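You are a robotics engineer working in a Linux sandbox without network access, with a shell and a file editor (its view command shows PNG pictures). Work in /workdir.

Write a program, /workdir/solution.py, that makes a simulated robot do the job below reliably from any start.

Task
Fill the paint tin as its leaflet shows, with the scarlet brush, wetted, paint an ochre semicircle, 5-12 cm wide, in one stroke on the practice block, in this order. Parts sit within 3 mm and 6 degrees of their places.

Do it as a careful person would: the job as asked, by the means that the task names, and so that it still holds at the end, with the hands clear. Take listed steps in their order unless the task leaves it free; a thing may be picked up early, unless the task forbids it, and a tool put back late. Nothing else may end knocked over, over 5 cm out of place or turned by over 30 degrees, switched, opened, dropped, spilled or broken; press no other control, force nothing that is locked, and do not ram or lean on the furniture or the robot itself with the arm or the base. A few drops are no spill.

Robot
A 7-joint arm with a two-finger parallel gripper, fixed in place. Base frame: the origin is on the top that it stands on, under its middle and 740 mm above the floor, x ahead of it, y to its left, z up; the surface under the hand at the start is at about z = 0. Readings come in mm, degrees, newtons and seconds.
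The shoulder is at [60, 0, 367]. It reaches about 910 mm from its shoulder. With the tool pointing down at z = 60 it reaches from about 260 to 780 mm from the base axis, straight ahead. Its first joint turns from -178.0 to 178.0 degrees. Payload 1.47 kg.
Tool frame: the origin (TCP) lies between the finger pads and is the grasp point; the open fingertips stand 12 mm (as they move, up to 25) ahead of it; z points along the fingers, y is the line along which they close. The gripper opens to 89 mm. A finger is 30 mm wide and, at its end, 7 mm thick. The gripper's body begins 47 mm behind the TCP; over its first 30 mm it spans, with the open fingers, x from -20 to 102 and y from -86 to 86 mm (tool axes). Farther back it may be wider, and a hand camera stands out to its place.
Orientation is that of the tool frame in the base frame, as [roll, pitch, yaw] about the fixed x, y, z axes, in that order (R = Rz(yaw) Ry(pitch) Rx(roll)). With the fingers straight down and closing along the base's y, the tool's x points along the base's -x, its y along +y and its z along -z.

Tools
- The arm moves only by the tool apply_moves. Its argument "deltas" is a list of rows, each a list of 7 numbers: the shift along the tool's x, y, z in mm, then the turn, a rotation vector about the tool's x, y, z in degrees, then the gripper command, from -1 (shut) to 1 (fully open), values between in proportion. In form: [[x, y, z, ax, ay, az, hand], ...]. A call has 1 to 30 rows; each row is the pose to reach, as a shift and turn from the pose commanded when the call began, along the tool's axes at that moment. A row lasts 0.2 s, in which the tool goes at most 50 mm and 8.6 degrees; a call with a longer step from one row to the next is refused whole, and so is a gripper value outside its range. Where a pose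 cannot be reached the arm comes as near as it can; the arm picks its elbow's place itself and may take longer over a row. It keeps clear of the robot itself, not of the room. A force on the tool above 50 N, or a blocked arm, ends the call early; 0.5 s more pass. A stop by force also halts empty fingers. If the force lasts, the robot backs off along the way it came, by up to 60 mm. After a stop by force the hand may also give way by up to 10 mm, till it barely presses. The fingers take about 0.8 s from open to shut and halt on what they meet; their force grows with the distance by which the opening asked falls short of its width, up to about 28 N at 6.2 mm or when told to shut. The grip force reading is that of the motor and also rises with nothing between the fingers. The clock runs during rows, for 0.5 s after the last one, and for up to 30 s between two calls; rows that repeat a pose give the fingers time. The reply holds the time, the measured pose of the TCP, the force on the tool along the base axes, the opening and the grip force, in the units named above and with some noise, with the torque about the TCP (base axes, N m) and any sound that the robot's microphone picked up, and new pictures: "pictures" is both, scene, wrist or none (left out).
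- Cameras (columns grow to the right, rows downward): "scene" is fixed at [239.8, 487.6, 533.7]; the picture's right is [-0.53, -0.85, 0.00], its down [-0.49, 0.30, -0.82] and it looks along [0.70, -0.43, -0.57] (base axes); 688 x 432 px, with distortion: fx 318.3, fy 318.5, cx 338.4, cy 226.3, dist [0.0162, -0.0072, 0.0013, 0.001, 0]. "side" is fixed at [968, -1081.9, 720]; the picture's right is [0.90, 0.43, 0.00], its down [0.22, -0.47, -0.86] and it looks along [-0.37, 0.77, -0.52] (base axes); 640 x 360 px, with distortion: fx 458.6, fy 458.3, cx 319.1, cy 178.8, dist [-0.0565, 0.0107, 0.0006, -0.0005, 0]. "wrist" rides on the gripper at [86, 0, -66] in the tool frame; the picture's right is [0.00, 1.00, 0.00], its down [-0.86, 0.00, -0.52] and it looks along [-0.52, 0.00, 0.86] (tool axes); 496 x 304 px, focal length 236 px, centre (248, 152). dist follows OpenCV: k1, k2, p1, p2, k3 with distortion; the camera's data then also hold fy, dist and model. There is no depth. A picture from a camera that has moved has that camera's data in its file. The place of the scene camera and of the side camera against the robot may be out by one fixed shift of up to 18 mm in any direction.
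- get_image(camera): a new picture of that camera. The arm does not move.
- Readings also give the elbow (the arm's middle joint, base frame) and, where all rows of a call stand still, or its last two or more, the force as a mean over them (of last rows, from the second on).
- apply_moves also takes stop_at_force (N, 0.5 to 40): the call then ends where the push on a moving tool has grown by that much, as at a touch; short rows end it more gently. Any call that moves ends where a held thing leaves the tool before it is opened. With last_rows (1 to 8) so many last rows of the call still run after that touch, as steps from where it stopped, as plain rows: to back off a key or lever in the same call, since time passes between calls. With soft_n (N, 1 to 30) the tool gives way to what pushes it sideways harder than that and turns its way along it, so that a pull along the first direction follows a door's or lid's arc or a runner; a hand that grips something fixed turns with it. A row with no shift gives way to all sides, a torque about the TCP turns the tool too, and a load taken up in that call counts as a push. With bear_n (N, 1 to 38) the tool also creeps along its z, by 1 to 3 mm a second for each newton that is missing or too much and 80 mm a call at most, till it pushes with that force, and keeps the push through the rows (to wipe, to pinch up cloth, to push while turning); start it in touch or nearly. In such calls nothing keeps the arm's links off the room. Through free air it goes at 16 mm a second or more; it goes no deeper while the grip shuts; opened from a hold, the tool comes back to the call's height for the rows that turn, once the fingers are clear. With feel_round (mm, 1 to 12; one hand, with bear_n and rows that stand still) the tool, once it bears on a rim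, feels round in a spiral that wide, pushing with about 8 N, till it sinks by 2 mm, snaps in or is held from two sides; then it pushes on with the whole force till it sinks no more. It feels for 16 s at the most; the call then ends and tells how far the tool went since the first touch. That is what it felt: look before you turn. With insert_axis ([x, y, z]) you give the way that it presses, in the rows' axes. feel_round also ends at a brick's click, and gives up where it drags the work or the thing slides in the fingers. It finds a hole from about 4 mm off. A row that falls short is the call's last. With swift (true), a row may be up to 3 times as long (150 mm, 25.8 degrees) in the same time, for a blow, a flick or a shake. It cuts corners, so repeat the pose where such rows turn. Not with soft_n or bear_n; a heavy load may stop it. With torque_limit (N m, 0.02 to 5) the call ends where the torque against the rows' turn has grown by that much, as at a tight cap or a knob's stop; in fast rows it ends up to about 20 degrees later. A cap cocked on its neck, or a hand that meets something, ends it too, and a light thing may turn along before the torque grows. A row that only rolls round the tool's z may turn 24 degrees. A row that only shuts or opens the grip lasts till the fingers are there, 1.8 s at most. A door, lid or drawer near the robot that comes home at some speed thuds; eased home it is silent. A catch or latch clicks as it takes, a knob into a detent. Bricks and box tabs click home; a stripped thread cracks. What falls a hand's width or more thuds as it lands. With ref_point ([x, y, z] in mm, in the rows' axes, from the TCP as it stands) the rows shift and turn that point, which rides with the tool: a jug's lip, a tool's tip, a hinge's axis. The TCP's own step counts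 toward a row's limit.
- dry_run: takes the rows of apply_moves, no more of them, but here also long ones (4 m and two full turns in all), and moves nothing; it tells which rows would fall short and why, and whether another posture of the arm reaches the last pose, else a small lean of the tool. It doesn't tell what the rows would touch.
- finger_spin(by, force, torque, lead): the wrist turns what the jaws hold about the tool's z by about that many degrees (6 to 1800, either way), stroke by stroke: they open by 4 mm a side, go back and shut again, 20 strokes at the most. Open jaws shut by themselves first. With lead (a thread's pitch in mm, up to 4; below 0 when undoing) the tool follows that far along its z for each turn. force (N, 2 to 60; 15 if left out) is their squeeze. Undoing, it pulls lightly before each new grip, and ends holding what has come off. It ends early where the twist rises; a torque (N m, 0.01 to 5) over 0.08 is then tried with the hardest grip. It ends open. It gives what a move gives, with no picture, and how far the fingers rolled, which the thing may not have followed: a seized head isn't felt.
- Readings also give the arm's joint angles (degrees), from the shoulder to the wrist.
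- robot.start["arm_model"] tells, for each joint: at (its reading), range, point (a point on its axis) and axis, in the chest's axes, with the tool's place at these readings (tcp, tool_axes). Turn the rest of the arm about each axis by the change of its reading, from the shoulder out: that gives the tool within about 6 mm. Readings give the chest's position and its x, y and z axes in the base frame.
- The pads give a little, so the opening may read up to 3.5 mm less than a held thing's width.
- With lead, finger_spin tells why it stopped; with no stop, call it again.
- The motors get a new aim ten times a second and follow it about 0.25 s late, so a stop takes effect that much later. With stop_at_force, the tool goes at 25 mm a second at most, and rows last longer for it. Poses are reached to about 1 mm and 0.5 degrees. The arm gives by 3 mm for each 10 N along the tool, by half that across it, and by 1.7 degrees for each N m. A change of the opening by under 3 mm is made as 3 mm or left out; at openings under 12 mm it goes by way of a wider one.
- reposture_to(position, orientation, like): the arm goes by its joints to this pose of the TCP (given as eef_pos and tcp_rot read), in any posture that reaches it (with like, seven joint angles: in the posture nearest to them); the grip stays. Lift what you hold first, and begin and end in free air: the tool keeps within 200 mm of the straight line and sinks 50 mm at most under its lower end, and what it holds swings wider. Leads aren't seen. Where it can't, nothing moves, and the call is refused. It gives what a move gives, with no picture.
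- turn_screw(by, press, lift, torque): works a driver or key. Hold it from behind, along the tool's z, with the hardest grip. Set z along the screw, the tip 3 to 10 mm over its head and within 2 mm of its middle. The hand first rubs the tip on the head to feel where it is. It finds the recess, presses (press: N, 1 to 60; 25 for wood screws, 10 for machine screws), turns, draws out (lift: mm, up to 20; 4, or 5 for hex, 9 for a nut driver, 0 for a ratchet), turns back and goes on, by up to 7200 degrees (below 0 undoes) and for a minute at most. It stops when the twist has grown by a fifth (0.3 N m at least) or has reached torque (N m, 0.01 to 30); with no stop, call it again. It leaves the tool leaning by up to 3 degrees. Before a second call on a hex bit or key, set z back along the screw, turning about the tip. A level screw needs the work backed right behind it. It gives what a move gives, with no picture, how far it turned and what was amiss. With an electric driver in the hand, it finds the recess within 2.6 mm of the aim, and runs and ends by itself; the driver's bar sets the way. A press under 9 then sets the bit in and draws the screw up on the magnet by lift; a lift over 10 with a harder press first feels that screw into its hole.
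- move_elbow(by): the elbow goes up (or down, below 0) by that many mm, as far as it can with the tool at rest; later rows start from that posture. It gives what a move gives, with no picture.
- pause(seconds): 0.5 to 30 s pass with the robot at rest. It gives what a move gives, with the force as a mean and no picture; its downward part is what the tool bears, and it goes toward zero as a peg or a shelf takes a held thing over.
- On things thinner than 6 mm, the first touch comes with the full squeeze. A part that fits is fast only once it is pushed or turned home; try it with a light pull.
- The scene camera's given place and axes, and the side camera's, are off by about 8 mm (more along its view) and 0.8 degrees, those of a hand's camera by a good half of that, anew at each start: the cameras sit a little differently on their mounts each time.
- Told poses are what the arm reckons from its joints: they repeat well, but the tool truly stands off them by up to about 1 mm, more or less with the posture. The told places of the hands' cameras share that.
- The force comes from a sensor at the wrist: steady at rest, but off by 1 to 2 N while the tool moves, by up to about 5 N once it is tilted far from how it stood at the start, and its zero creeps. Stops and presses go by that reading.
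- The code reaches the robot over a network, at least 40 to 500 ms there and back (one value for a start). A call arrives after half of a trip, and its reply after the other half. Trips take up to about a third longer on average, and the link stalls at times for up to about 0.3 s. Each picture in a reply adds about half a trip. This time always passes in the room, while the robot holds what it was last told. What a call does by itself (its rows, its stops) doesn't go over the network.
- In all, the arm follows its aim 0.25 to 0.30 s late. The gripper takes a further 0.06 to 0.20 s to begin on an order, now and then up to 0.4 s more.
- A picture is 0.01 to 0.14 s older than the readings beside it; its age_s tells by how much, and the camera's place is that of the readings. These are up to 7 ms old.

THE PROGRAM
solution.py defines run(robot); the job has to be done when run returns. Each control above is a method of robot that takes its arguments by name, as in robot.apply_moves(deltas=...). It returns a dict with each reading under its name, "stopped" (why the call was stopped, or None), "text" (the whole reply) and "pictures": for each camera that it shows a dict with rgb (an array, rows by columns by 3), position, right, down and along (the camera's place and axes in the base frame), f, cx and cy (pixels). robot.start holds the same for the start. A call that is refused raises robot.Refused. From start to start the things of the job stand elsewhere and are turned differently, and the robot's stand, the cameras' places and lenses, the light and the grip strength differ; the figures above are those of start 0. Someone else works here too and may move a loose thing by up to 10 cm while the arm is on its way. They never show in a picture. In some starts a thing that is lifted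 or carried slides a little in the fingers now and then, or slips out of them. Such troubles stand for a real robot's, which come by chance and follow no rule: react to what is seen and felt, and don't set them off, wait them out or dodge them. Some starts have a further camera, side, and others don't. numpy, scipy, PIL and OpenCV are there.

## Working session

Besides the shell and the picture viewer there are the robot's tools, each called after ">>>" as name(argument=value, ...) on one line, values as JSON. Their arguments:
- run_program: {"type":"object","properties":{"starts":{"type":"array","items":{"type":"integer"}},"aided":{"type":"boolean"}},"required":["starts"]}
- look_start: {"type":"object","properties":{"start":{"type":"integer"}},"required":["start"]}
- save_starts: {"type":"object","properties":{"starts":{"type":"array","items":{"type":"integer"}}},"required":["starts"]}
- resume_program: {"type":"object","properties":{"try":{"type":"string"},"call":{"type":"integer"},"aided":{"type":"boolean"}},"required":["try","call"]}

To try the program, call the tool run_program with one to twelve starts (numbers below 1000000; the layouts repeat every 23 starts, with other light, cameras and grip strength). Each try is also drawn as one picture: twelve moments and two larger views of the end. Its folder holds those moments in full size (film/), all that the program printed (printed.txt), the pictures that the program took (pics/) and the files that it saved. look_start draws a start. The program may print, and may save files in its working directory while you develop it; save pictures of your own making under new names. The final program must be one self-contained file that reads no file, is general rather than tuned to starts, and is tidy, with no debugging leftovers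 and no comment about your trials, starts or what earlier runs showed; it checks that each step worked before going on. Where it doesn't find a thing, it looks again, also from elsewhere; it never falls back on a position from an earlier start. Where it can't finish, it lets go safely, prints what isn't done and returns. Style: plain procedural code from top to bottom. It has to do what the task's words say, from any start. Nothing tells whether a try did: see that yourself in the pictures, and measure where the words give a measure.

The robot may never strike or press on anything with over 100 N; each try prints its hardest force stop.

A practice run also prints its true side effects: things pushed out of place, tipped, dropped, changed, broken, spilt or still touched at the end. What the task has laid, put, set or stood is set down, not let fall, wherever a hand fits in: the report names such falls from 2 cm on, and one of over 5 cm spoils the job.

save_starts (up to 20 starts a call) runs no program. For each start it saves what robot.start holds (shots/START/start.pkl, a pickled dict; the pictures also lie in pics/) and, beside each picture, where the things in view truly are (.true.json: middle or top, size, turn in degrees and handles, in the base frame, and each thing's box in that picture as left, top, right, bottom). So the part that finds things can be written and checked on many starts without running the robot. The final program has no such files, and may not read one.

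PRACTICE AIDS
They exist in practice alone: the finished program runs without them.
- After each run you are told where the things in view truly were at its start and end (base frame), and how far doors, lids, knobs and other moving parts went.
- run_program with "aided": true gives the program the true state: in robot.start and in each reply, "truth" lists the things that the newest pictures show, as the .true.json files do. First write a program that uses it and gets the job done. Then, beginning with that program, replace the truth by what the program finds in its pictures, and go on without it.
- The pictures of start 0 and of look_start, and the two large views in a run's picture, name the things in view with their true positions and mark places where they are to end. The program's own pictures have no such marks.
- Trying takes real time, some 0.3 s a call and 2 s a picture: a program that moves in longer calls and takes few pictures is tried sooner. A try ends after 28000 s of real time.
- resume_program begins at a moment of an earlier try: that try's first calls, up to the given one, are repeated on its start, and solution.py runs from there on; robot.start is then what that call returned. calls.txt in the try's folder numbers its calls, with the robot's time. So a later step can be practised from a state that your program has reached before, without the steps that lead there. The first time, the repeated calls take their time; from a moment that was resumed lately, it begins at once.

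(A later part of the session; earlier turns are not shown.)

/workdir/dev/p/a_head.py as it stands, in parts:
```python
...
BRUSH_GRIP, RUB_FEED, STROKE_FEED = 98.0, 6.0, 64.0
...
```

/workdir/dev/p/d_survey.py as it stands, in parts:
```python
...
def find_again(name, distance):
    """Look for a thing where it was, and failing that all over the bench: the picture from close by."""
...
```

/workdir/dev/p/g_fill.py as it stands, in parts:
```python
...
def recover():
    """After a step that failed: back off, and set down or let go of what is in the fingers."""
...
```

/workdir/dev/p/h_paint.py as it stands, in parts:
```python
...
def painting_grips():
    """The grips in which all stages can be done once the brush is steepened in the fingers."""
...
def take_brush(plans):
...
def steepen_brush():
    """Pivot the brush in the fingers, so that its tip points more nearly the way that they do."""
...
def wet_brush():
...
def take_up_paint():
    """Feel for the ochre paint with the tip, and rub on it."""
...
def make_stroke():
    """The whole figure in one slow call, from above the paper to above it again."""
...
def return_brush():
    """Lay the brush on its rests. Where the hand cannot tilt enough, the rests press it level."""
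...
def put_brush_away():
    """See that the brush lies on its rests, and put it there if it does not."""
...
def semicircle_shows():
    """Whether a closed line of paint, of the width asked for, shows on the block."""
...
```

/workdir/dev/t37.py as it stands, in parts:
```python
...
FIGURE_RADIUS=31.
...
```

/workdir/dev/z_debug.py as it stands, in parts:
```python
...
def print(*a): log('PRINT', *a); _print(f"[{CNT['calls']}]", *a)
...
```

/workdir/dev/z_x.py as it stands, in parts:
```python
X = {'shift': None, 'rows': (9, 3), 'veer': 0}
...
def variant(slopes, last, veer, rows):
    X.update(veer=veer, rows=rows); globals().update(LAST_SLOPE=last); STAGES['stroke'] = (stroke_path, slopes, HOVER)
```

```bash
cd /workdir && cat dev/p/f_find.py
```

```text
# ---------------------------------------------------------------- finding pans

def colour_number(rgb):
    """Which of the leaflet's colours a paint has."""
    red, green, blue = rgb = rgb / S["white"]
    chroma, hue = np.ptp(rgb), heading([red - (green + blue) / 2, 0.866 * (green - blue)])
    if chroma < np.interp(rgb.min(), [100, 150], [16, 45]):
        return WHITE if rgb.max() > 155 else BLACK
    if chroma < 75 and rgb.max() < 190 and -10 < hue < 40:
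        return UMBER
    return int(np.abs(wrap(HUES - hue)).argmin())


def colour_of(views, pose):
    rgb = paint_colour(views, pose)
    return None if rgb is None else colour_number(rgb)


def levels_near(place, reach):
    """The heights of the surfaces within reach of a place."""
    levels = set()
    for point in place + grid_points((-reach, 0, reach), (-reach, 0, reach), (0,)) @ S["mat"][1].T:
        if on_tin(point):
            levels |= {CHART_TOP} if to_local(S["tin"], point)[1] > 62 else {WELL_FLOOR, TRAY_TOP}
        elif on_block(point):
            levels.add(PAPER_TOP)
        else:
            levels.add(MAT_TOP if on_mat(point) else 0.0)
    return sorted(levels)


def well_pose(i):
    return to_base(S["tin"], [*WELLS[i], WELL_FLOOR + PAN[2]]), S["tin"][1]


def near_known_pan(place, distance):
    known = [pan["pose"][0] for pan in S["pans"]] + [well_pose(i)[0] for i in S["seated"]]
    return any(np.linalg.norm((centre - place)[:2]) < distance for centre in known)


def note_pan(pose, colour):
    pan = {"pose": pose, "colour": colour, "box": f"pan {next(S['numbers'])}", "unmoved": False}
    S["pans"].append(pan)
    add_box(pan["box"], pose, PAN, 1.0)
    return pan


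def forget_pan(pan):
    S["pans"] = [other for other in S["pans"] if other is not pan]
    drop_box(pan["box"])


def is_upright(pose):
    """Tell the white pan from one that lies upside down, by how high the lettering on its side is."""
    across = pose[1][:, 0] * np.sign(pose[1][:, 0] @ (pose[0] - S["shoulder"]))
    view = look_at(pose[0], 150, 1.5 * across - UP)
    side = np.sign((view["pose"][0] - pose[0]) @ pose[1][:, 0]) * PAN[0]
    run, heights = np.arange(-12, 12.1, 0.25), np.arange(-4, 4.1, 0.25)
    shade = seen_at(view, to_base(pose, grid_points((side,), run, heights)))[0].min(axis=1).reshape(len(run), -1)
    roughness = np.abs(shade - gaussian_filter1d(shade, 6, axis=0))[16:-16].mean(axis=0) / (shade.mean(axis=0) + 1)
    return heights[roughness.argmax()] > 0


def fit_any_way(views, place, levels):
    """The best of the flat and the leaning fits, as (score, pose); a pan is taken to be right side up."""
    score, pose, _ = max((any_pan(views, place, 11, levels) for _ in range(2)), key=lambda fit: fit[0])
    if tilt_of(pose) > 135:
        pose = pose[0], pose[1] @ about_y(180)
    flat = flat_pan(views, pose[0], 3.2, levels)
    return flat[:2] if tilt_of(pose) < 9 or flat[0] > 0.95 * score else (score, pose)


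def examine(place):
    """Look closely at a place and note the pan that lies there, if there is one."""
    levels, outward = levels_near(place, 26), heading(place - S["shoulder"])
    place = np.array([place[0], place[1], max(levels) + PAN[2]])
    slants = [about_z(outward + aside) @ [0.6, 0, -1] for aside in (0, 120, 240)]
    views = [look_at(place, 165, slants[0])]
    score, pose, _ = flat_pan(views, place, 11, levels)
    if score < 100 or len(levels) > 1:
        if score < 34 and any_pan(views, place, 11, levels)[0] < 34:
            return None
        views += [look_at(place, 165, slant) for slant in slants[1:]]
        score, pose = fit_any_way(views, place, levels)
    if score < 38 + 10 * (tilt_of(pose) > 45 and on_tin(pose[0])) or near_known_pan(pose[0], 10):
        return None
    colour = colour_of(views, pose)
    if colour == WHITE and tilt_of(pose) < 1 and not is_upright(pose):
        pose, colour = (pose[0], pose[1] @ about_y(180)), None
    return note_pan(pose, colour)


def examine_spots(spots, enough):
    """Examine likely places in turn until enough() holds."""
    for spot in spots:
        if enough():
            break
        if not near_known_pan(spot, 20):
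            try:
                examine(spot)
            except Trouble as trouble:
                print(f"A place could not be examined: {trouble}")
    return enough()


def look_round(place):
    """Examine a place, and whatever else stands out near it."""
    examine(place)
    spots = loose_spots([look_at(place * [1, 1, 0], 220)])
    examine_spots([spot for spot in spots if np.linalg.norm((spot - place)[:2]) < 90][:3], lambda: False)


def pan_for(i):
    """The loose pan of a colour, or else one whose colour is in doubt, or None."""
    colours = [pan["colour"] for pan in S["pans"]] + list(S["seated"])
    wanted = [pan for pan in S["pans"] if pan["colour"] == i]
    doubtful = [pan for pan in S["pans"] if pan["colour"] is None or colours.count(pan["colour"]) > 1]
    return (wanted[::-1] + sorted(doubtful, key=lambda pan: -tilt_of(pan["pose"])) + [None])[0]


def search_for_pans(enough):
    """Go over the bench again, from where the hand is outwards, until enough() holds."""
    here = tool_pose()[0]
    for before in sorted(S["survey"], key=lambda view: np.linalg.norm(on_level(view, view["centre"], 0) - here)):
        travel(before["posture"])
        if examine_spots(new_spots(before, look())[:5], enough):
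            return
    if not examine_spots(loose_spots(survey(240, S["tin"][1] @ [0, 0.35, -1]))[:30], enough):
        raise Trouble("a pan was not found")


def check_pan(pan, view):
    """Measure a pan again from just above it; where it does not show, look at the place more closely."""
    centre, R = pan["pose"]
    foot = centre - UP * (np.abs(R[2]) @ PAN)
    if tilt_of(pan["pose"]) < 1 and unit(view["pose"][0] - centre)[2] > 0.5:
        score, pose, _ = flat_pan([view], centre, 4.8, [foot[2]])
        pose = pose[0], pose[1] @ about_z(180 * (pose[1][:, 0] @ R[:, 0] < 0))
        same = colour_of([view], pose) in (pan["colour"], WHITE, None)
    else:
        score, seen, _ = search_pan([view], foot[None], R[None], np.array([1, 1, 0.3, 2, 2, 2]), [(1, 80, 0.6)] * 4)
        pose, same = pan["pose"], np.linalg.norm(seen[0] - centre) < 4
    if score >= 34 and same:
        pan["pose"] = pose
        add_box(pan["box"], pose, PAN, 1.0)
    elif not pan["unmoved"]:
        forget_pan(pan)
        again = examine(centre)
        if again is not None:
            again["unmoved"] = np.linalg.norm(again["pose"][0] - centre) < 3 and again["colour"] == pan["colour"]
        raise Trouble("the pan did not show as it was")
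```

```bash
cd /workdir && cat dev/p/g_fill.py
```

```text
# ---------------------------------------------------------------- taking and setting down

def lowest(R, gap, load=None):
    """How far below the TCP the hand and its load reach."""
    balls = hand_balls(gap) if load is None else np.r_[hand_balls(gap), load]
    return -float((balls[:, :3] @ R[2] - balls[:, 3]).min())


def plan_reach(p, R, gap, ignore=(), load=None, top=HOVER):
    """How to come down to a pose with the fingers at an opening, or None where the arm cannot."""
    ignore = (*ignore, "clutter")
    q = posture_for(p, R, gap, ignore)
    if q is not None:
        rise = max(top + lowest(R, gap, load) - p[2], 12)
        for way in (UP - R[2, 1] * R[:, 1], -R[:, 2]):
            lift = way * rise / way[2]
            hover = follow_poses(q, [(p + lift * t, R) for t in (0.1, 0.25, 0.5, 0.75, 1)], gap, ignore)
            if hover is not None and posture_room(hover, gap, (), load) > 2:
                return {"tool": (p, R), "gap": gap, "lift": lift, "hover": hover, "load": load}
    return None


def hover_over(reach):
    """Go to the top of a reach with empty fingers, and take a picture there."""
    set_opening(reach["gap"])
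    travel(reach["hover"])
    return look()


def take(reach, width):
    """Come down on a thing, shut the fingers on it and lift it."""
    p, R = reach["tool"]
    move_to(p + reach["lift"], R)
    S["way out"] = p + reach["lift"]
    if move_to(p, R, 5, stop_at_force=5):
        raise Trouble("the fingers met something on the way down")
    set_opening(0)
    if abs(opening() - width) > 2:
        set_opening(reach["gap"])
        raise Trouble("the fingers did not shut on the thing")
    S["load"], S["width"] = reach["load"], opening()
    withdraw(12)
    check_hold()


def check_hold():
    if opening() < S["width"] - 3:
        raise Trouble("the thing slipped out of the fingers")


def withdraw(step=20):
    if S["way out"] is not None:
        move_to(S["way out"], None, step)
        S["way out"] = None


def touch_down(p, R, force, beyond=4.0):
    """Lower what is held towards a pose until it touches: how far above the pose that was."""
    move_to(np.array([p[0], p[1], tool_pose()[0][2]]), R)
    move_to(p - beyond * UP, R, 1.5, stop_at_force=force)
    check_hold()
    return tool_pose()[0][2] - p[2]


def let_go(gap):
    set_opening(gap)
    S["load"] = S["held"] = None
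    withdraw()


def carry_to(reach):
    if reach is None:
        raise Trouble("the place cannot be reached")
    travel(reach["hover"])
    S["way out"] = reach["tool"][0] + reach["lift"]
    check_hold()


def free_places(clearance):
    """Level places on the mat or in front of it, with room round them and in easy reach, nearest first."""
    here, places = tool_pose()[0], []
    for place in to_base(S["mat"], grid_points(np.arange(-360, 361, 20), np.arange(-280, 141, 20), (0,))):
        above = np.array([[*place[:2], 18, clearance], [*place[:2], 140, 115]])
        if (320 < np.linalg.norm((place - S["shoulder"])[:2]) < 600
                and room_around(above, ("table", "mat", "clutter")) > 0
                and on_mat(place, clearance) == on_mat(place, -clearance)):
            places.append(place + UP * MAT_TOP * on_mat(place))
    return sorted(places, key=lambda place: np.linalg.norm(place - here) + np.linalg.norm(place - S["tin"][0]))


def set_aside(tilt, clearance=50):
    """Lay what is held on a free place, with the tool at a tilt: the place."""
    load, gap, yaw = S["load"], opening() + 12, heading(tool_pose()[1][:, 1]) + 90
    middle = load[:, :3].mean(axis=0)
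    for place in free_places(clearance)[:25]:
        reaches = []
        for R in (hand_down(yaw + more, tilt) for more in range(0, 360, 45)):
            p = place - R @ middle * [1, 1, 0] - UP * (load[:, :3] @ R[2] - load[:, 3]).min()
            reaches.append(plan_reach(p, R, gap, (), load))
        if any(reaches):
            reach = min(filter(None, reaches), key=lambda option: effort(option["hover"]))
            carry_to(reach)
            touch_down(*reach["tool"], 3, 8)
            let_go(gap)
            return place
    raise Trouble("no free place")


def recover():
    """After a step that failed: back off, and set down or let go of what is in the fingers."""
    try:
        command("pause", seconds=0.5)
        lost = S["load"] is not None and opening() < S["width"] - 3
        was_held, place = S["held"], tool_pose()[0]
        if lost:
            S["load"] = S["held"] = None
        withdraw()
        if S["held"] == "pan":
            examine(set_aside(S["laying tilt"]))
        elif S["held"] == "tube":
            lay_tube_aside()
        elif S["held"] == "brush":
            return_brush()
        else:
            set_opening(50)
            if lost and was_held == "pan":
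                find_tin_again()
                look_round(place)
    except Trouble as trouble:
        print(f"While backing off: {trouble}")


def keep_trying(step, tries, *arguments):
    """Repeat a step until it reports that it is done."""
    for _ in range(tries):
        try:
            if S["held"] is None and step(*arguments):
                return True
            if S["held"] is not None:
                recover()
        except Trouble as trouble:
            print(f"Trying again: {trouble}")
            recover()
    return False


# ---------------------------------------------------------------- filling the tin

def pan_width(side):
    return 2 * PAN[int(side % 180 == 0)]


def grip_on_pan(pose, grip):
    """The tool's pose on a pan.

    A grip is (side, tilt, skew, aside, depth). Side 0 or 180 takes the pan by its ends and 90 or 270
    by its long sides. With a skew the pads meet these faces at an angle, and set the pan straight as
    they shut. Aside and depth place the fingertips from the pan's middle, along the tool's x and z.
    """
    side, tilt, skew, aside, depth = grip
    R = pose[1] @ hand_down(side, tilt) @ about_x(skew)
    return pose[0] + R @ [aside, 0, depth - tip_ahead(pan_width(side))], R


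def plan_grip(pan, grip):
    tool, width = grip_on_pan(pan["pose"], grip), pan_width(grip[0])
    if any(np.linalg.norm(p - tool[0]) < 7 and R[:, 2] @ tool[1][:, 2] > 0.97 and abs(R[:, 1] @ tool[1][:, 1]) > 0.9
           for p, R in S["failed grips"]):
        return None
    corners = to_local(tool, to_base(pan["pose"], grid_points((-1, 1), (-1, 1), (-1, 1)) * PAN))
    for spare in (14, 7):
        reach = plan_reach(*tool, width + spare, (pan["box"],), np.c_[corners, np.zeros(8)])
        if reach is not None:
            return {**reach, "grip": grip, "cost": 0.1 * effort(reach["hover"]) + 3 * (spare < 10)}
    return None


def seating_grip(i, side):
    """The grip by the top of the ends in which a pan goes into its well, clear of its neighbours."""
    shift = 3 * ((i % 6 > 0 and i - 1 in S["seated"]) - (i % 6 < 5 and i + 1 in S["seated"]))
    return side, 0, 0, shift * (1 if side == 0 else -1), 5 - PAN[2]


def seating_tool(i, side):
    centre, R = well_pose(i)
    return grip_on_pan((centre - UP * S["tin"][0][2], R), seating_grip(i, side))


def plan_seating(i, side, load=None):
    return plan_reach(*seating_tool(i, side), 36, (), load)


def direct_plan(i, pan):
    """A grip in which a flat pan can go straight to its well, or None."""
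    if pan["colour"] == i and tilt_of(pan["pose"]) < 1:
        for side in ((180, 0) if i % 6 < 3 else (0, 180)):
            plans = [plan_grip(pan, (taken_from, *seating_grip(i, side)[1:])) for taken_from in (0, 180)]
            if any(plans) and plan_seating(i, side):
                return {**min(filter(None, plans), key=lambda plan: plan["cost"]), "laying tilt": 0, "side": side}
    return None


def deepest_grip(pan, *grip):
    """How deep the fingers can go round a pan before they meet something."""
    width, ignore = pan_width(grip[0]), (pan["box"], "clutter")
    for depth in np.arange(6, -10, -0.75):
        p, R = grip_on_pan(pan["pose"], (*grip, depth))
        if all(hand_room(p, R, gap, ignore) > 0.3 for gap in (width + 7, width)):
            return depth
    return -20


def ways_to_lay(side, tilt, upside_down):
    """The tool's tilts for laying down a pan held in a grip, each with a cost.

    A pan that is let go at a roll of up to 40 degrees falls flat. One that cannot be turned so far
    at once is put on its long side, to be taken again.
    """
    rolls = {} if upside_down else {0: 0, 15: 1.2, 30: 2.4, 40: 5}
    if side % 180 == 0:
        rolls.update({80: 31, 90: 30, 100: 31})
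    ways = [(wrap(tilt - sign * roll), cost) for roll, cost in rolls.items() for sign in (1, -1)]
    return [(laying, cost + 0.02 * abs(laying)) for laying, cost in ways if -45 <= laying <= 50]


def turning_grips(pan, side, tilt, skew):
    """The grips at one attitude that hold enough of a pan: (cost, grip, tilt for laying it down), best first."""
    down = -(pan["pose"][1] @ hand_down(side, tilt) @ about_x(skew))[2, 2]
    ways = ways_to_lay(side, tilt, tilt_of(pan["pose"]) > 135)
    if down < 0.4 or not ways:
        return []
    across, lost = pan_width(side + 90) / 2, pan_width(side) / 2 * np.sin(np.radians(abs(skew)))
    face = grid_points(np.arange(0.5 - across, across), (0,), np.arange(-5, 6)) @ hand_down(0, tilt)
    grips = []
    for aside in range(-16, 17, 4):
        free = deepest_grip(pan, side, tilt, skew, aside)
        for laying, cost in ways:
            up = hand_down(0, laying)[2]
            depth = min(free, (aside * up[0] - 15 * abs(up[0]) - (face @ up).min() - 1) / -up[2])
            area = np.sum(within(face[:, 0], face[:, 2], (aside, depth - lost - 8), (15, 8)))
            if area >= 15:
                grips.append((cost + 500 / area + 6 * (1 - down), (side, tilt, skew, aside, depth), laying))
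    return sorted(grips)


def turning_plan(pan):
    """A grip in which a pan that cannot go straight to its well can be laid down better, or None."""
    plans = []
    for skews in ((0,), (12, -12), (24, -24)):
        for side, tilt, skew in itertools.product(range(0, 360, 90), range(-180, 180, 10), skews):
            for cost, grip, laying in turning_grips(pan, side, tilt, skew)[:9:3]:
                plan = plan_grip(pan, grip)
                if plan is not None:
                    plans.append({**plan, "cost": plan["cost"] + cost + 0.5 * abs(skew), "laying tilt": laying})
                    break
        if any(plan["cost"] < 30 + 25 * (tilt_of(pan["pose"]) > 135) for plan in plans):
            break
    return min(plans, key=lambda plan: plan["cost"], default=None)


def take_pan(pan, plan):
    """Look at a pan once more and take it; False if it lies so differently that a new plan is due."""
    check_pan(pan, hover_over(plan))
    p, R = grip_on_pan(pan["pose"], plan["grip"])
    if np.linalg.norm(p - plan["tool"][0]) > 3.5 or np.linalg.norm(rotation_vector(R.T @ plan["tool"][1])) > 6:
        return False
    forget_pan(pan)
    S["laying tilt"] = plan["laying tilt"]
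    try:
        take({**plan, "tool": (p, R)}, pan_width(plan["grip"][0]))
    except Trouble:
        S["load"] = None
        S["failed grips"].append((p, R))
        set_opening(plan["gap"])
        withdraw()
        look_round(pan["pose"][0])
        raise
    S["held"] = "pan"
    return True


def lower_into_tin(pose_for, plan_for, play):
    """Carry what is held over its place in the tin and lower it until it is down at the right height."""
    for _ in range(2):
        carry_to(plan_for())
        if check_tin(look()):
            break
    else:
        raise Trouble("the tin could not be measured")
    p, R = pose_for()
    for offset in ((0, 0, 0), (2, 0, 0), (-2, 0, 0), (0, 2, 0), (0, -2, 0)):
        if touch_down(p + R @ offset * [1, 1, 0], R, 3.5) < play:
            return
        move_by(4 * UP)
    raise Trouble("it did not go into its place")


def sits_in_well(i, view):
    """Whether paint of the right colour shows squarely in a well; white paint has no outline to go by."""
    centre, R = well_pose(i)
    shifts = grid_points(np.arange(-5, 6), np.arange(-5, 6), (0,))
    best = shifts[pan_scores([view], centre + shifts, np.tile(R, (len(shifts), 1, 1)), 0.6)[:, 2].argmax()]
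    return colour_of([view], (centre, R)) == i and (i == WHITE or np.linalg.norm(best) < 3.1)


def note_seated(i):
    S["seated"].add(i)
    set_tin(S["tin"])
    return True


def fill_well(i):
    """One step towards having a pan in its well: True once it is there."""
    if pan_for(i) is None:
        search_for_pans(lambda: pan_for(i) is not None)
    pan = pan_for(i)
    if pan["colour"] == i and tilt_of(pan["pose"]) < 1 and np.linalg.norm(pan["pose"][0] - well_pose(i)[0]) < 2.5:
        forget_pan(pan)
        return note_seated(i)
    plan = direct_plan(i, pan) or turning_plan(pan)
    if plan is None:
        S["failed grips"].clear()
        forget_pan(pan)
        if pan["colour"] == i:
            examine(pan["pose"][0])
        raise Trouble("no way to grip the pan")
    if not take_pan(pan, plan):
        return False
    S["failed grips"].clear()
    if "side" not in plan:
        examine(set_aside(plan["laying tilt"]))
        return False
    lower_into_tin(lambda: seating_tool(i, plan["side"]), lambda: plan_seating(i, plan["side"], S["load"]), 3)
    let_go(36)
    view = look()
    check_tin(view)
    if sits_in_well(i, view) or sits_in_well(i, look_at(well_pose(i)[0], 165)):
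        return note_seated(i)
    examine(well_pose(i)[0])
    raise Trouble("the pan did not show as seated")


def measure_tube(view, guess, level):
    """The tube's pose and the height of its middle, from the dark bands at its ends; None if they don't show."""
    bands = []
    for side in (-1, 1):
        patch = level_grid(guess, (side * BAND - 12, -9), (side * BAND + 12, 9), level + TUBE_RADIUS, 0.25)[:, ::side]
        rgb, visible = seen_at(view, patch)
        shade = cv2.blur(rgb.mean(axis=2), (7, 25))
        inner, band, outer = shade[:, :-24], shade[:, 12:-12], shade[:, 24:]
        dip = np.minimum((inner + outer) / 2 - band, 3 * (outer - band)) * visible[:, 12:-12]
        if dip.max() < 18:
            return None
        innermost = np.argmax(dip.max(axis=0) > max(18, 0.5 * dip.max()) - 0.1)
        dip[:, innermost + 16:] = 0
        weight = np.maximum(dip - 0.75 * dip.max(), 0)[..., None]
        bands.append((patch[:, 12:-12] * weight).sum(axis=(0, 1)) / weight.sum())
    eye, run = view["pose"][0], bands[1] - bands[0]
    middle = eye + (np.mean(bands, axis=0) - eye) * 2 * BAND / np.linalg.norm(run)
    return flat_pose(*middle[:2], heading(run)), middle[2] - TUBE_RADIUS


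def note_tube(pose, level):
    set_thing("tube", pose)
    S["tube level"] = level


def grip_on_tube(pose, level, side, roll=0):
    floor = TRAY_TOP if on_tin(pose[0]) else max(levels_near(pose[0], 12))
    R = pose[1] @ about_x(roll) @ hand_down(side)
    return pose[0] * [1, 1, 0] + UP * max(level - 2, floor + 1.2) - R[:, 2] * tip_ahead(9), R


def plan_tube_grip(pose, level):
    for roll, gap in itertools.product((0, 20, -20), (30, 18)):
        plans = []
        for side in (0, 180):
            tool = grip_on_tube(pose, level, side, roll)
            axis = to_local(tool, to_base(pose, grid_points(np.linspace(-46, 46, 7), (0,), (level,))))
            reach = plan_reach(*tool, gap, ("tube",), np.c_[axis, [TUBE_RADIUS] * 7])
            plans += [] if reach is None else [{**reach, "side": side, "roll": roll}]
        if plans:
            return min(plans, key=lambda plan: effort(plan["hover"]))
    raise Trouble("no way to grip the tube")


def groove_pose():
    return to_base(S["tin"], [*GROOVE, 0]) * [1, 1, 0], S["tin"][1]


def lay_tube_aside():
    place = set_aside(0, 70)
    note_tube(flat_pose(*place[:2], heading(tool_pose()[1][:, 0])), place[2] + TUBE_RADIUS)


def stow_tube():
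    """One try at laying the tube in the groove: True once it lies there."""
    plan = plan_tube_grip(S["tube"], S["tube level"])
    seen = measure_tube(hover_over(plan), S["tube"], S["tube level"])
    if seen is None:
        view = find_again("tube", 170)
        note_tube(*(measure_tube(view, S["tube"], TUBE_LEVEL - 4) or (S["tube"], TUBE_LEVEL - 4)))
        return False
    note_tube(*seen)
    p, R = grip_on_tube(*seen, plan["side"], plan["roll"])
    if np.linalg.norm(p - plan["tool"][0]) > 4:
        return False
    drop_box("tube")
    take({**plan, "tool": (p, R)}, 2 * TUBE_RADIUS)
    S["held"] = "tube"

    def over_groove():
        return grip_on_tube(groove_pose(), GROOVE_LEVEL, side)

    side = 180 * (tool_pose()[1][:, 0] @ S["tin"][1][:, 0] < 0)
    if plan_reach(*over_groove(), 15, (), S["load"]) is None:
        side = 180 - side
    lower_into_tin(over_groove, lambda: plan_reach(*over_groove(), 15, (), S["load"]), 0.8)
    let_go(15)
    note_tube(groove_pose(), GROOVE_LEVEL)
    set_opening(40)
    return tube_in_groove(look())


def tube_in_groove(view):
    check_tin(view)
    seen = measure_tube(view, groove_pose(), GROOVE_LEVEL)
    if seen is None:
        raise Trouble("the tube does not show in the groove")
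    note_tube(*seen)
    return np.all(np.abs(to_local(groove_pose(), seen[0][0])[:2]) < (3, 2.2)) and seen[1] < GROOVE_LEVEL + 3
```

```bash
cd /workdir && cat dev/z_debug.py dev/z_paint.py dev/z_e.py dev/z_x.py dev/build.sh dev/rev.py
```

```text
# ======== debugging hooks (development only)
import time, pickle, traceback
np.set_printoptions(suppress=True, precision=1, linewidth=170)
LOG = []; TR = {}; VIEWS = []; CNT = {'calls': 0}
def log(*a): LOG.append(f"[{CNT['calls']} t{S['now']['time']:.0f}] " + ' '.join(str(x) for x in a))
def tl(p): return to_local(S['tin'], p).round(1)
def nearest_truth(p):
    c = [(np.linalg.norm(np.array(t['centre'])[:2] - p[:2]), n) for n, t in TR.items()]
    if not c: return ''
    d, n = min(c); t = TR[n]
    return f"| {n[:14]} d{np.array(t['centre']) - p} tilt {t['tilt']} yaw {t['yaw']}"
def hook(name, after):
    f = globals()[name]
    def g(*a, **k):
        try: r = f(*a, **k)
        except Trouble as e:
            log(name, 'TROUBLE', e); raise
        if after: after(r, *a, **k)
        return r
    globals()[name] = g
def _cmd(r, name, **k):
    CNT['calls'] += 1
    for t in r.get('truth') or []: TR[t['name']] = t
    if r['stopped'] and not k.get('stop_at_force'): log('STOPPED', name, r['stopped'])
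    if r.get('sound'): log('SOUND', r['sound'])
hook('command', _cmd)
def _look(v):
    VIEWS.append({**{k: x for k, x in v.items() if k != 'slopes'}, 'rgb': v['rgb'].astype('u1'), 'truth': dict(TR), 'call': CNT['calls'], 'tin': S.get('tin'), 'seated': set(S['seated'])}); v['n'] = len(VIEWS) - 1
hook('look', _look)
hook('examine', lambda r, p: log('examine', tl(p), f'v{len(VIEWS)-1}', None if r is None else (r['colour'], round(tilt_of(r['pose'])), round(heading(r['pose'][1][:, 0]))), '' if r is None else nearest_truth(r['pose'][0])))
hook('is_upright', lambda r, p: log('upright', r, f'v{len(VIEWS)-1}'))
hook('check_pan', lambda r, pan, v: log('check_pan', pan['colour'], f"v{v['n']}", round(heading(pan['pose'][1][:, 0]), 1), nearest_truth(pan['pose'][0])))
hook('turning_plan', lambda r, pan: log('turning', pan['colour'], round(tilt_of(pan['pose'])), r and (np.round(r['grip'], 1).tolist(), r['laying tilt'], r['gap'], round(r['cost'], 1), r['hover'].round())))
def _mv(r, p, R=None, step=30, **k):
    if k.get('stop_at_force'): log('  down err(tool)', tool_pose()[1].T @ (tool_pose()[0] - p), 'rot', rotation_vector(R.T @ tool_pose()[1]) if R is not None else '', 'stopped' if r else '')
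hook('move_to', _mv)
hook('take', lambda r, reach, w: log('took', opening(), S['now']['grasp_force']))
def brush_truth():
    r = S['robot'].get_image(camera='wrist')
    return [(t['centre'], t['tilt'], t['yaw']) for t in r.get('truth') or [] if 'scarlet' in t['name']]
def in_hand(tag):
    if not TR: return
    (c, tilt, yaw), = brush_truth() or [(None, 0, 0)]
    if c is None: return log('inhand', tag, 'unseen')
    tool = tool_pose(); s = np.radians(90 - tilt); d = about_z(yaw) @ [np.cos(s), 0, np.sin(s)]
    b = brush_balls(S['hold']); want = unit(b[-1, :3] - b[0, :3]); d = min((tool[1].T @ (d * [k, k, 1]) for k in (1, -1)), key=lambda v: -abs(v @ want)); d = d * np.sign(d @ want)
    c = to_local(tool, c)
    log('inhand', tag, 'mid', c, 'model', b[8, :3], 'angle', round(np.degrees(np.arctan(d[2] / d[0])), 1), 'model', round(np.degrees(np.arctan(want[2] / want[0])), 1), 'tip err', c - 100 * d - b[0, :3], opening())
for _n in ('take_brush', 'steepen_brush', 'take_up_paint', 'make_stroke'): hook(_n, lambda r, *a, _n=_n: in_hand(_n))
hook('take_brush', lambda r, l: log('brush grip', np.round(S['hold'], 1).tolist(), joints().round()))
hook('go_to_stage', lambda r, n: log('stage', n, r['yaw'], r['slope'], round(r['cost']), r['hover'].round(), np.round(S['hold'], 1).tolist()))
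hook('run_rows', lambda r, poses, **k: k.get('stop_at_force', 0) >= 15 and log('rows', r, S['now']['wrist_force'], tool_pose()[0] - poses[-1][0]))
def _shows(r):
    log('painted', r, f'v{len(VIEWS)-1}'); v = {**VIEWS[-1], 'rgb': VIEWS[-1]['rgb']}
    cv2.imwrite('blk.png', seen_at(v, level_grid(S['block'], -BLOCK, BLOCK, PAPER_TOP, 0.5))[0][:, :, ::-1].astype('u1'))
hook('semicircle_shows', _shows)
hook('find_again', lambda r, n, d: log('found', n, tl(S[n][0]), round(heading(S[n][1][:, 0]), 1), f"v{r['n']}", nearest_truth(S[n][0])))
hook('refine_thing', lambda r, n, vs, p, z=None, **k: z and log('refine', n, round(r[0], 2), to_local(p, r[1][0])))
hook('touch_down', lambda r, *a: log('touch', round(r, 2), S['now']['wrist_force'], opening()))
hook('check_tin', lambda r, v: log('tin', r, S['tin'][0], round(heading(S['tin'][1][:, 0]), 2), f"v{v['n']}"))
hook('sits_in_well', lambda r, i, v: log('sits', i, r, nearest_truth(well_pose(i)[0])))
hook('measure_tube', lambda r, v, g, l: log('tube', f"v{v['n']}", r and (tl(r[0][0]), round(heading(r[0][1][:, 0]), 1), round(r[1], 1)), r and nearest_truth(r[0][0])))
hook('set_aside', lambda r, *a: log('aside', tl(r)))
hook('search_for_pans', lambda r, *a: log('searched'))
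hook('travel', lambda r, q: np.abs(joints() - q).max() > 12 and log('posture off', q, joints()))
hook('get_bearings', lambda r: log('bearings', S['mount'], [tl(S[n][0])[:2] for n in THINGS]))
_print = print
def print(*a): log('PRINT', *a); _print(f"[{CNT['calls']}]", *a)
_run = run
def run(robot):
    t0 = time.time()
    try: _run(robot)
    except Exception: _print(traceback.format_exc()[-900:])
    open('log.txt', 'w').write('\n'.join(LOG) + '\n')
    pickle.dump({'views': VIEWS, 'S': {k: v for k, v in S.items() if k not in ('robot', 'now', 'survey', 'numbers', 'packed')}}, open('dbg.pkl', 'wb'))
    _print('real', round(time.time() - t0), 'cpu', round(time.process_time()), 'calls', CNT['calls'], 'looks', len(VIEWS))

def _run(robot):
    begin(robot)
    global examine_spots
    real = examine_spots
    def only_ochre(spots, enough):
        c = np.array([t['centre'] for n, t in TR.items() if 'ochre' in n][0], float)
        pans = {n: t for n, t in TR.items() if 'pan' in n and 'ochre' not in n}
        for n, t in pans.items(): add_box(n, (np.array(t['centre'], float), about_z(t['yaw'])), PAN + [0, 0, 5 * (t['tilt'] > 0)])
        examine(c)
    examine_spots = only_ochre
    get_bearings(); examine_spots = real
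    keep_trying(fill_well, 5, OCHRE)
    log('paint', keep_trying(paint, 1)); log('away', keep_trying(put_brush_away, 2)); stand_clear()

X = {}
def stroke_path(hold, yaw, slope):
    centre, R = S["block"]
    R = R @ about_z(180 * (R[:, 0] @ S["tin"][1][:, 0] < 0))
    n, m = X['rows']
    angles = np.linspace(0, np.pi, n + 1)
    figure = np.r_[np.c_[-np.cos(angles), np.sin(angles), 0 * angles], grid_points(np.linspace(1, -1, m + 1)[1:], (0,), (0,))]
    paths = []
    for mirror, order in itertools.product((1, -1), (1, -1)):
        tips = X['shift'] + FIGURE_RADIUS * (figure[::order] * [mirror, 1, 1] - [0, 0.5, 0])
        run = np.r_[0, np.cumsum(np.linalg.norm(np.diff(tips, axis=0), axis=1))]
        tips = to_base((centre + UP * PAPER_TOP, R), tips)
        landing = [(tips[0], slope, feed) for feed in (-6, -3, 0)]
        paths.append(landing + [(tip, slope + (LAST_SLOPE - slope) * part, 3 + (STROKE_FEED - 3) * part) for tip, part in zip(tips, run / run[-1])])
    return min(paths, key=lambda path: chatter(path, yaw))
STAGES['stroke'] = (stroke_path, *STAGES['stroke'][1:])
def paint():
    find_again("cup", 190)
    for shift, (grip, rows, feed) in zip(((-41, 29, 0), (41, 29, 0), (-41, -29, 0), (41, -29, 0)), VARIANTS):
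        X.update(shift=np.array(shift), rows=rows); globals().update(BRUSH_GRIP=grip, STROKE_FEED=feed, FIGURE_RADIUS=30.)
        try:
            put_brush_away(); take_brush(painting_grips()); steepen_brush(); wet_brush(); take_up_paint(); make_stroke(); return_brush()
        except Trouble as e: print(e); recover()
    semicircle_shows(); return True
VARIANTS = [(98., (9, 3), 30.), (112., (9, 3), 30.), (98., (16, 9), 30.), (88., (9, 3), 30.)]

X = {'shift': None, 'rows': (9, 3), 'veer': 0}
_bt = brush_tool
def brush_tool(hold, tip, yaw, slope, feed=0.0, veer=0.0): return _bt(hold, tip, yaw + veer, slope, feed)
def chatter(path, yaw):
    return max(-(b[0] - a[0]) @ about_z(yaw + (a[3] + b[3]) / 2)[:, 0] / (np.linalg.norm(b[0] - a[0]) + 0.1) * np.tan(np.radians(a[1]))
               for a, b in zip(path, path[1:] + path[-1:]))
def stroke_path(hold, yaw, slope):
    centre, R = S["block"]
    R = R @ about_z(180 * (R[:, 0] @ S["tin"][1][:, 0] < 0))
    outward = ((centre - S["shoulder"]) * [1, 1, 0]) @ R
    shift = np.clip(unit(outward) * np.clip(380 - np.linalg.norm(outward), 0, 36), -22, 22) if X['shift'] is None else X['shift']
    n, m = X['rows']
    angles = np.linspace(0, np.pi, n + 1)
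    figure = np.r_[np.c_[-np.cos(angles), np.sin(angles), 0 * angles], grid_points(np.linspace(1, -1, m + 1)[1:], (0,), (0,))]
    paths = []
    for mirror, order in itertools.product((1, -1), (1, -1)):
        tips = shift + FIGURE_RADIUS * (figure[::order] * [mirror, 1, 1] - [0, 0.5, 0])
        run = np.r_[0, np.cumsum(np.linalg.norm(np.diff(tips, axis=0), axis=1))]
        tips = to_base((centre + UP * PAPER_TOP, R), tips)
        veer = -mirror * order * X['veer']
        landing = [(tips[0], slope, feed, -veer / 2) for feed in (-6, -3, 0)]
        paths.append(landing + [(tip, slope + (LAST_SLOPE - slope) * part, 3 + (STROKE_FEED - 3) * part, veer * (part - 0.5)) for tip, part in zip(tips, run / run[-1])])
    return min(paths, key=lambda path: chatter(path, yaw))
def variant(slopes, last, veer, rows):
    X.update(veer=veer, rows=rows); globals().update(LAST_SLOPE=last); STAGES['stroke'] = (stroke_path, slopes, HOVER)
#!/bin/bash
cd /workdir; cat dev/p/[a-y]_*.py "$@" > solution.py; python3 -m py_compile solution.py; wc -l solution.py
# review: python3 dev/rev.py 031  -> troubles per start, blocks tiled in v/a.png
import sys,glob,cv2,numpy as np,re
ims=[]
for d in sorted(sum((glob.glob(f'/workdir/runs/{a}_start*') for a in sys.argv[1:]),[])):
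    L=open(d+'/log.txt').read().splitlines(); print('==',d.split('/')[-1],L[-1][:80])
    for l in L:
        if re.search('STOPPED|SOUND|stage stroke|painted|brush grip|searched',l) or ('TROUBLE' in l and 'travel' not in l): print('  ',l[:150])
    im=cv2.imread(d+'/blk.png')
    im=np.zeros((251,341,3),'u1') if im is None else im[::-1].copy()
    cv2.putText(im,d.split('_')[-1],(4,16),0,.55,(255,0,0)); ims.append(im)
while len(ims)%3: ims.append(ims[0]*0)
cv2.imwrite('/workdir/v/a.png',np.vstack([np.hstack(ims[i:i+3]) for i in range(0,len(ims),3)]))
```

```bash
cd /workdir && ls runs | tail -12 && cat dev/t37.py && cat > dev/z_e2.py <<'EOF'

def paint():
    find_again("cup", 190)
    for shift, (veer, rows, feed) in zip(((-41, 29, 0), (41, 29, 0), (-41, -29, 0), (41, -29, 0)), VARIANTS):
        X.update(shift=np.array(shift)); globals().update(STROKE_FEED=feed, FIGURE_RADIUS=30.)
        variant((24, 27, 31), 19., veer, rows)
        try:
            put_brush_away(); take_brush(painting_grips()); steepen_brush(); wet_brush(); take_up_paint(); make_stroke(); return_brush()
        except Trouble as e: print(e); recover()
    semicircle_shows(); return True
VARIANTS = [(120, (14, 9), 30.)] * 4
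EOF
dev/build.sh dev/z_debug.py dev/z_paint.py dev/z_x.py dev/z_e2.py
```

```text
035_start31
035_start32
035_start34
035_start35
035_start36
035_start38
036_start0
036_start12
036_start18
036_start2
036_start24
036_start7
__name__='x'; exec(open('dev/t14.py').read()); exec(open('dev/z_x.py').read())
FIGURE_RADIUS=31.
for i in map(int,sys.argv[1:]):
    setup(i); t=time.time()
    for p in list(S['pans']): forget_pan(p)
    S['seated']=set(range(12)); set_tin(S['tin']); drop_box('tube'); note_rests('brush'); drop_box('brush'); out=[]
    hold=(180,39,11.3 if i in (0,1,2,7,12,17,18,22) else 15,13.2)
    for v in (((15,),15,0,(9,3)),((19,),15,0,(9,3)),((23,),15,0,(9,3)),((15,),15,60,(12,7)),((15,),15,120,(14,9)),((24,),19,60,(12,7)),((24,),19,120,(14,9))):
        variant(*v); p=plan_stage('stroke',hold)
        out.append('none' if p is None else f"y{wrap(p['yaw']-heading(S['tin'][1][:,0])):.0f} c{p['cost']:.0f} ch{chatter(stroke_path(hold,p['yaw'],p['slope']),p['yaw']):.2f} r{min(hand_room(*x,10,('clutter',)) for x in p['poses']):.0f}")
    print(i,' | '.join(out))
2172 solution.py
```

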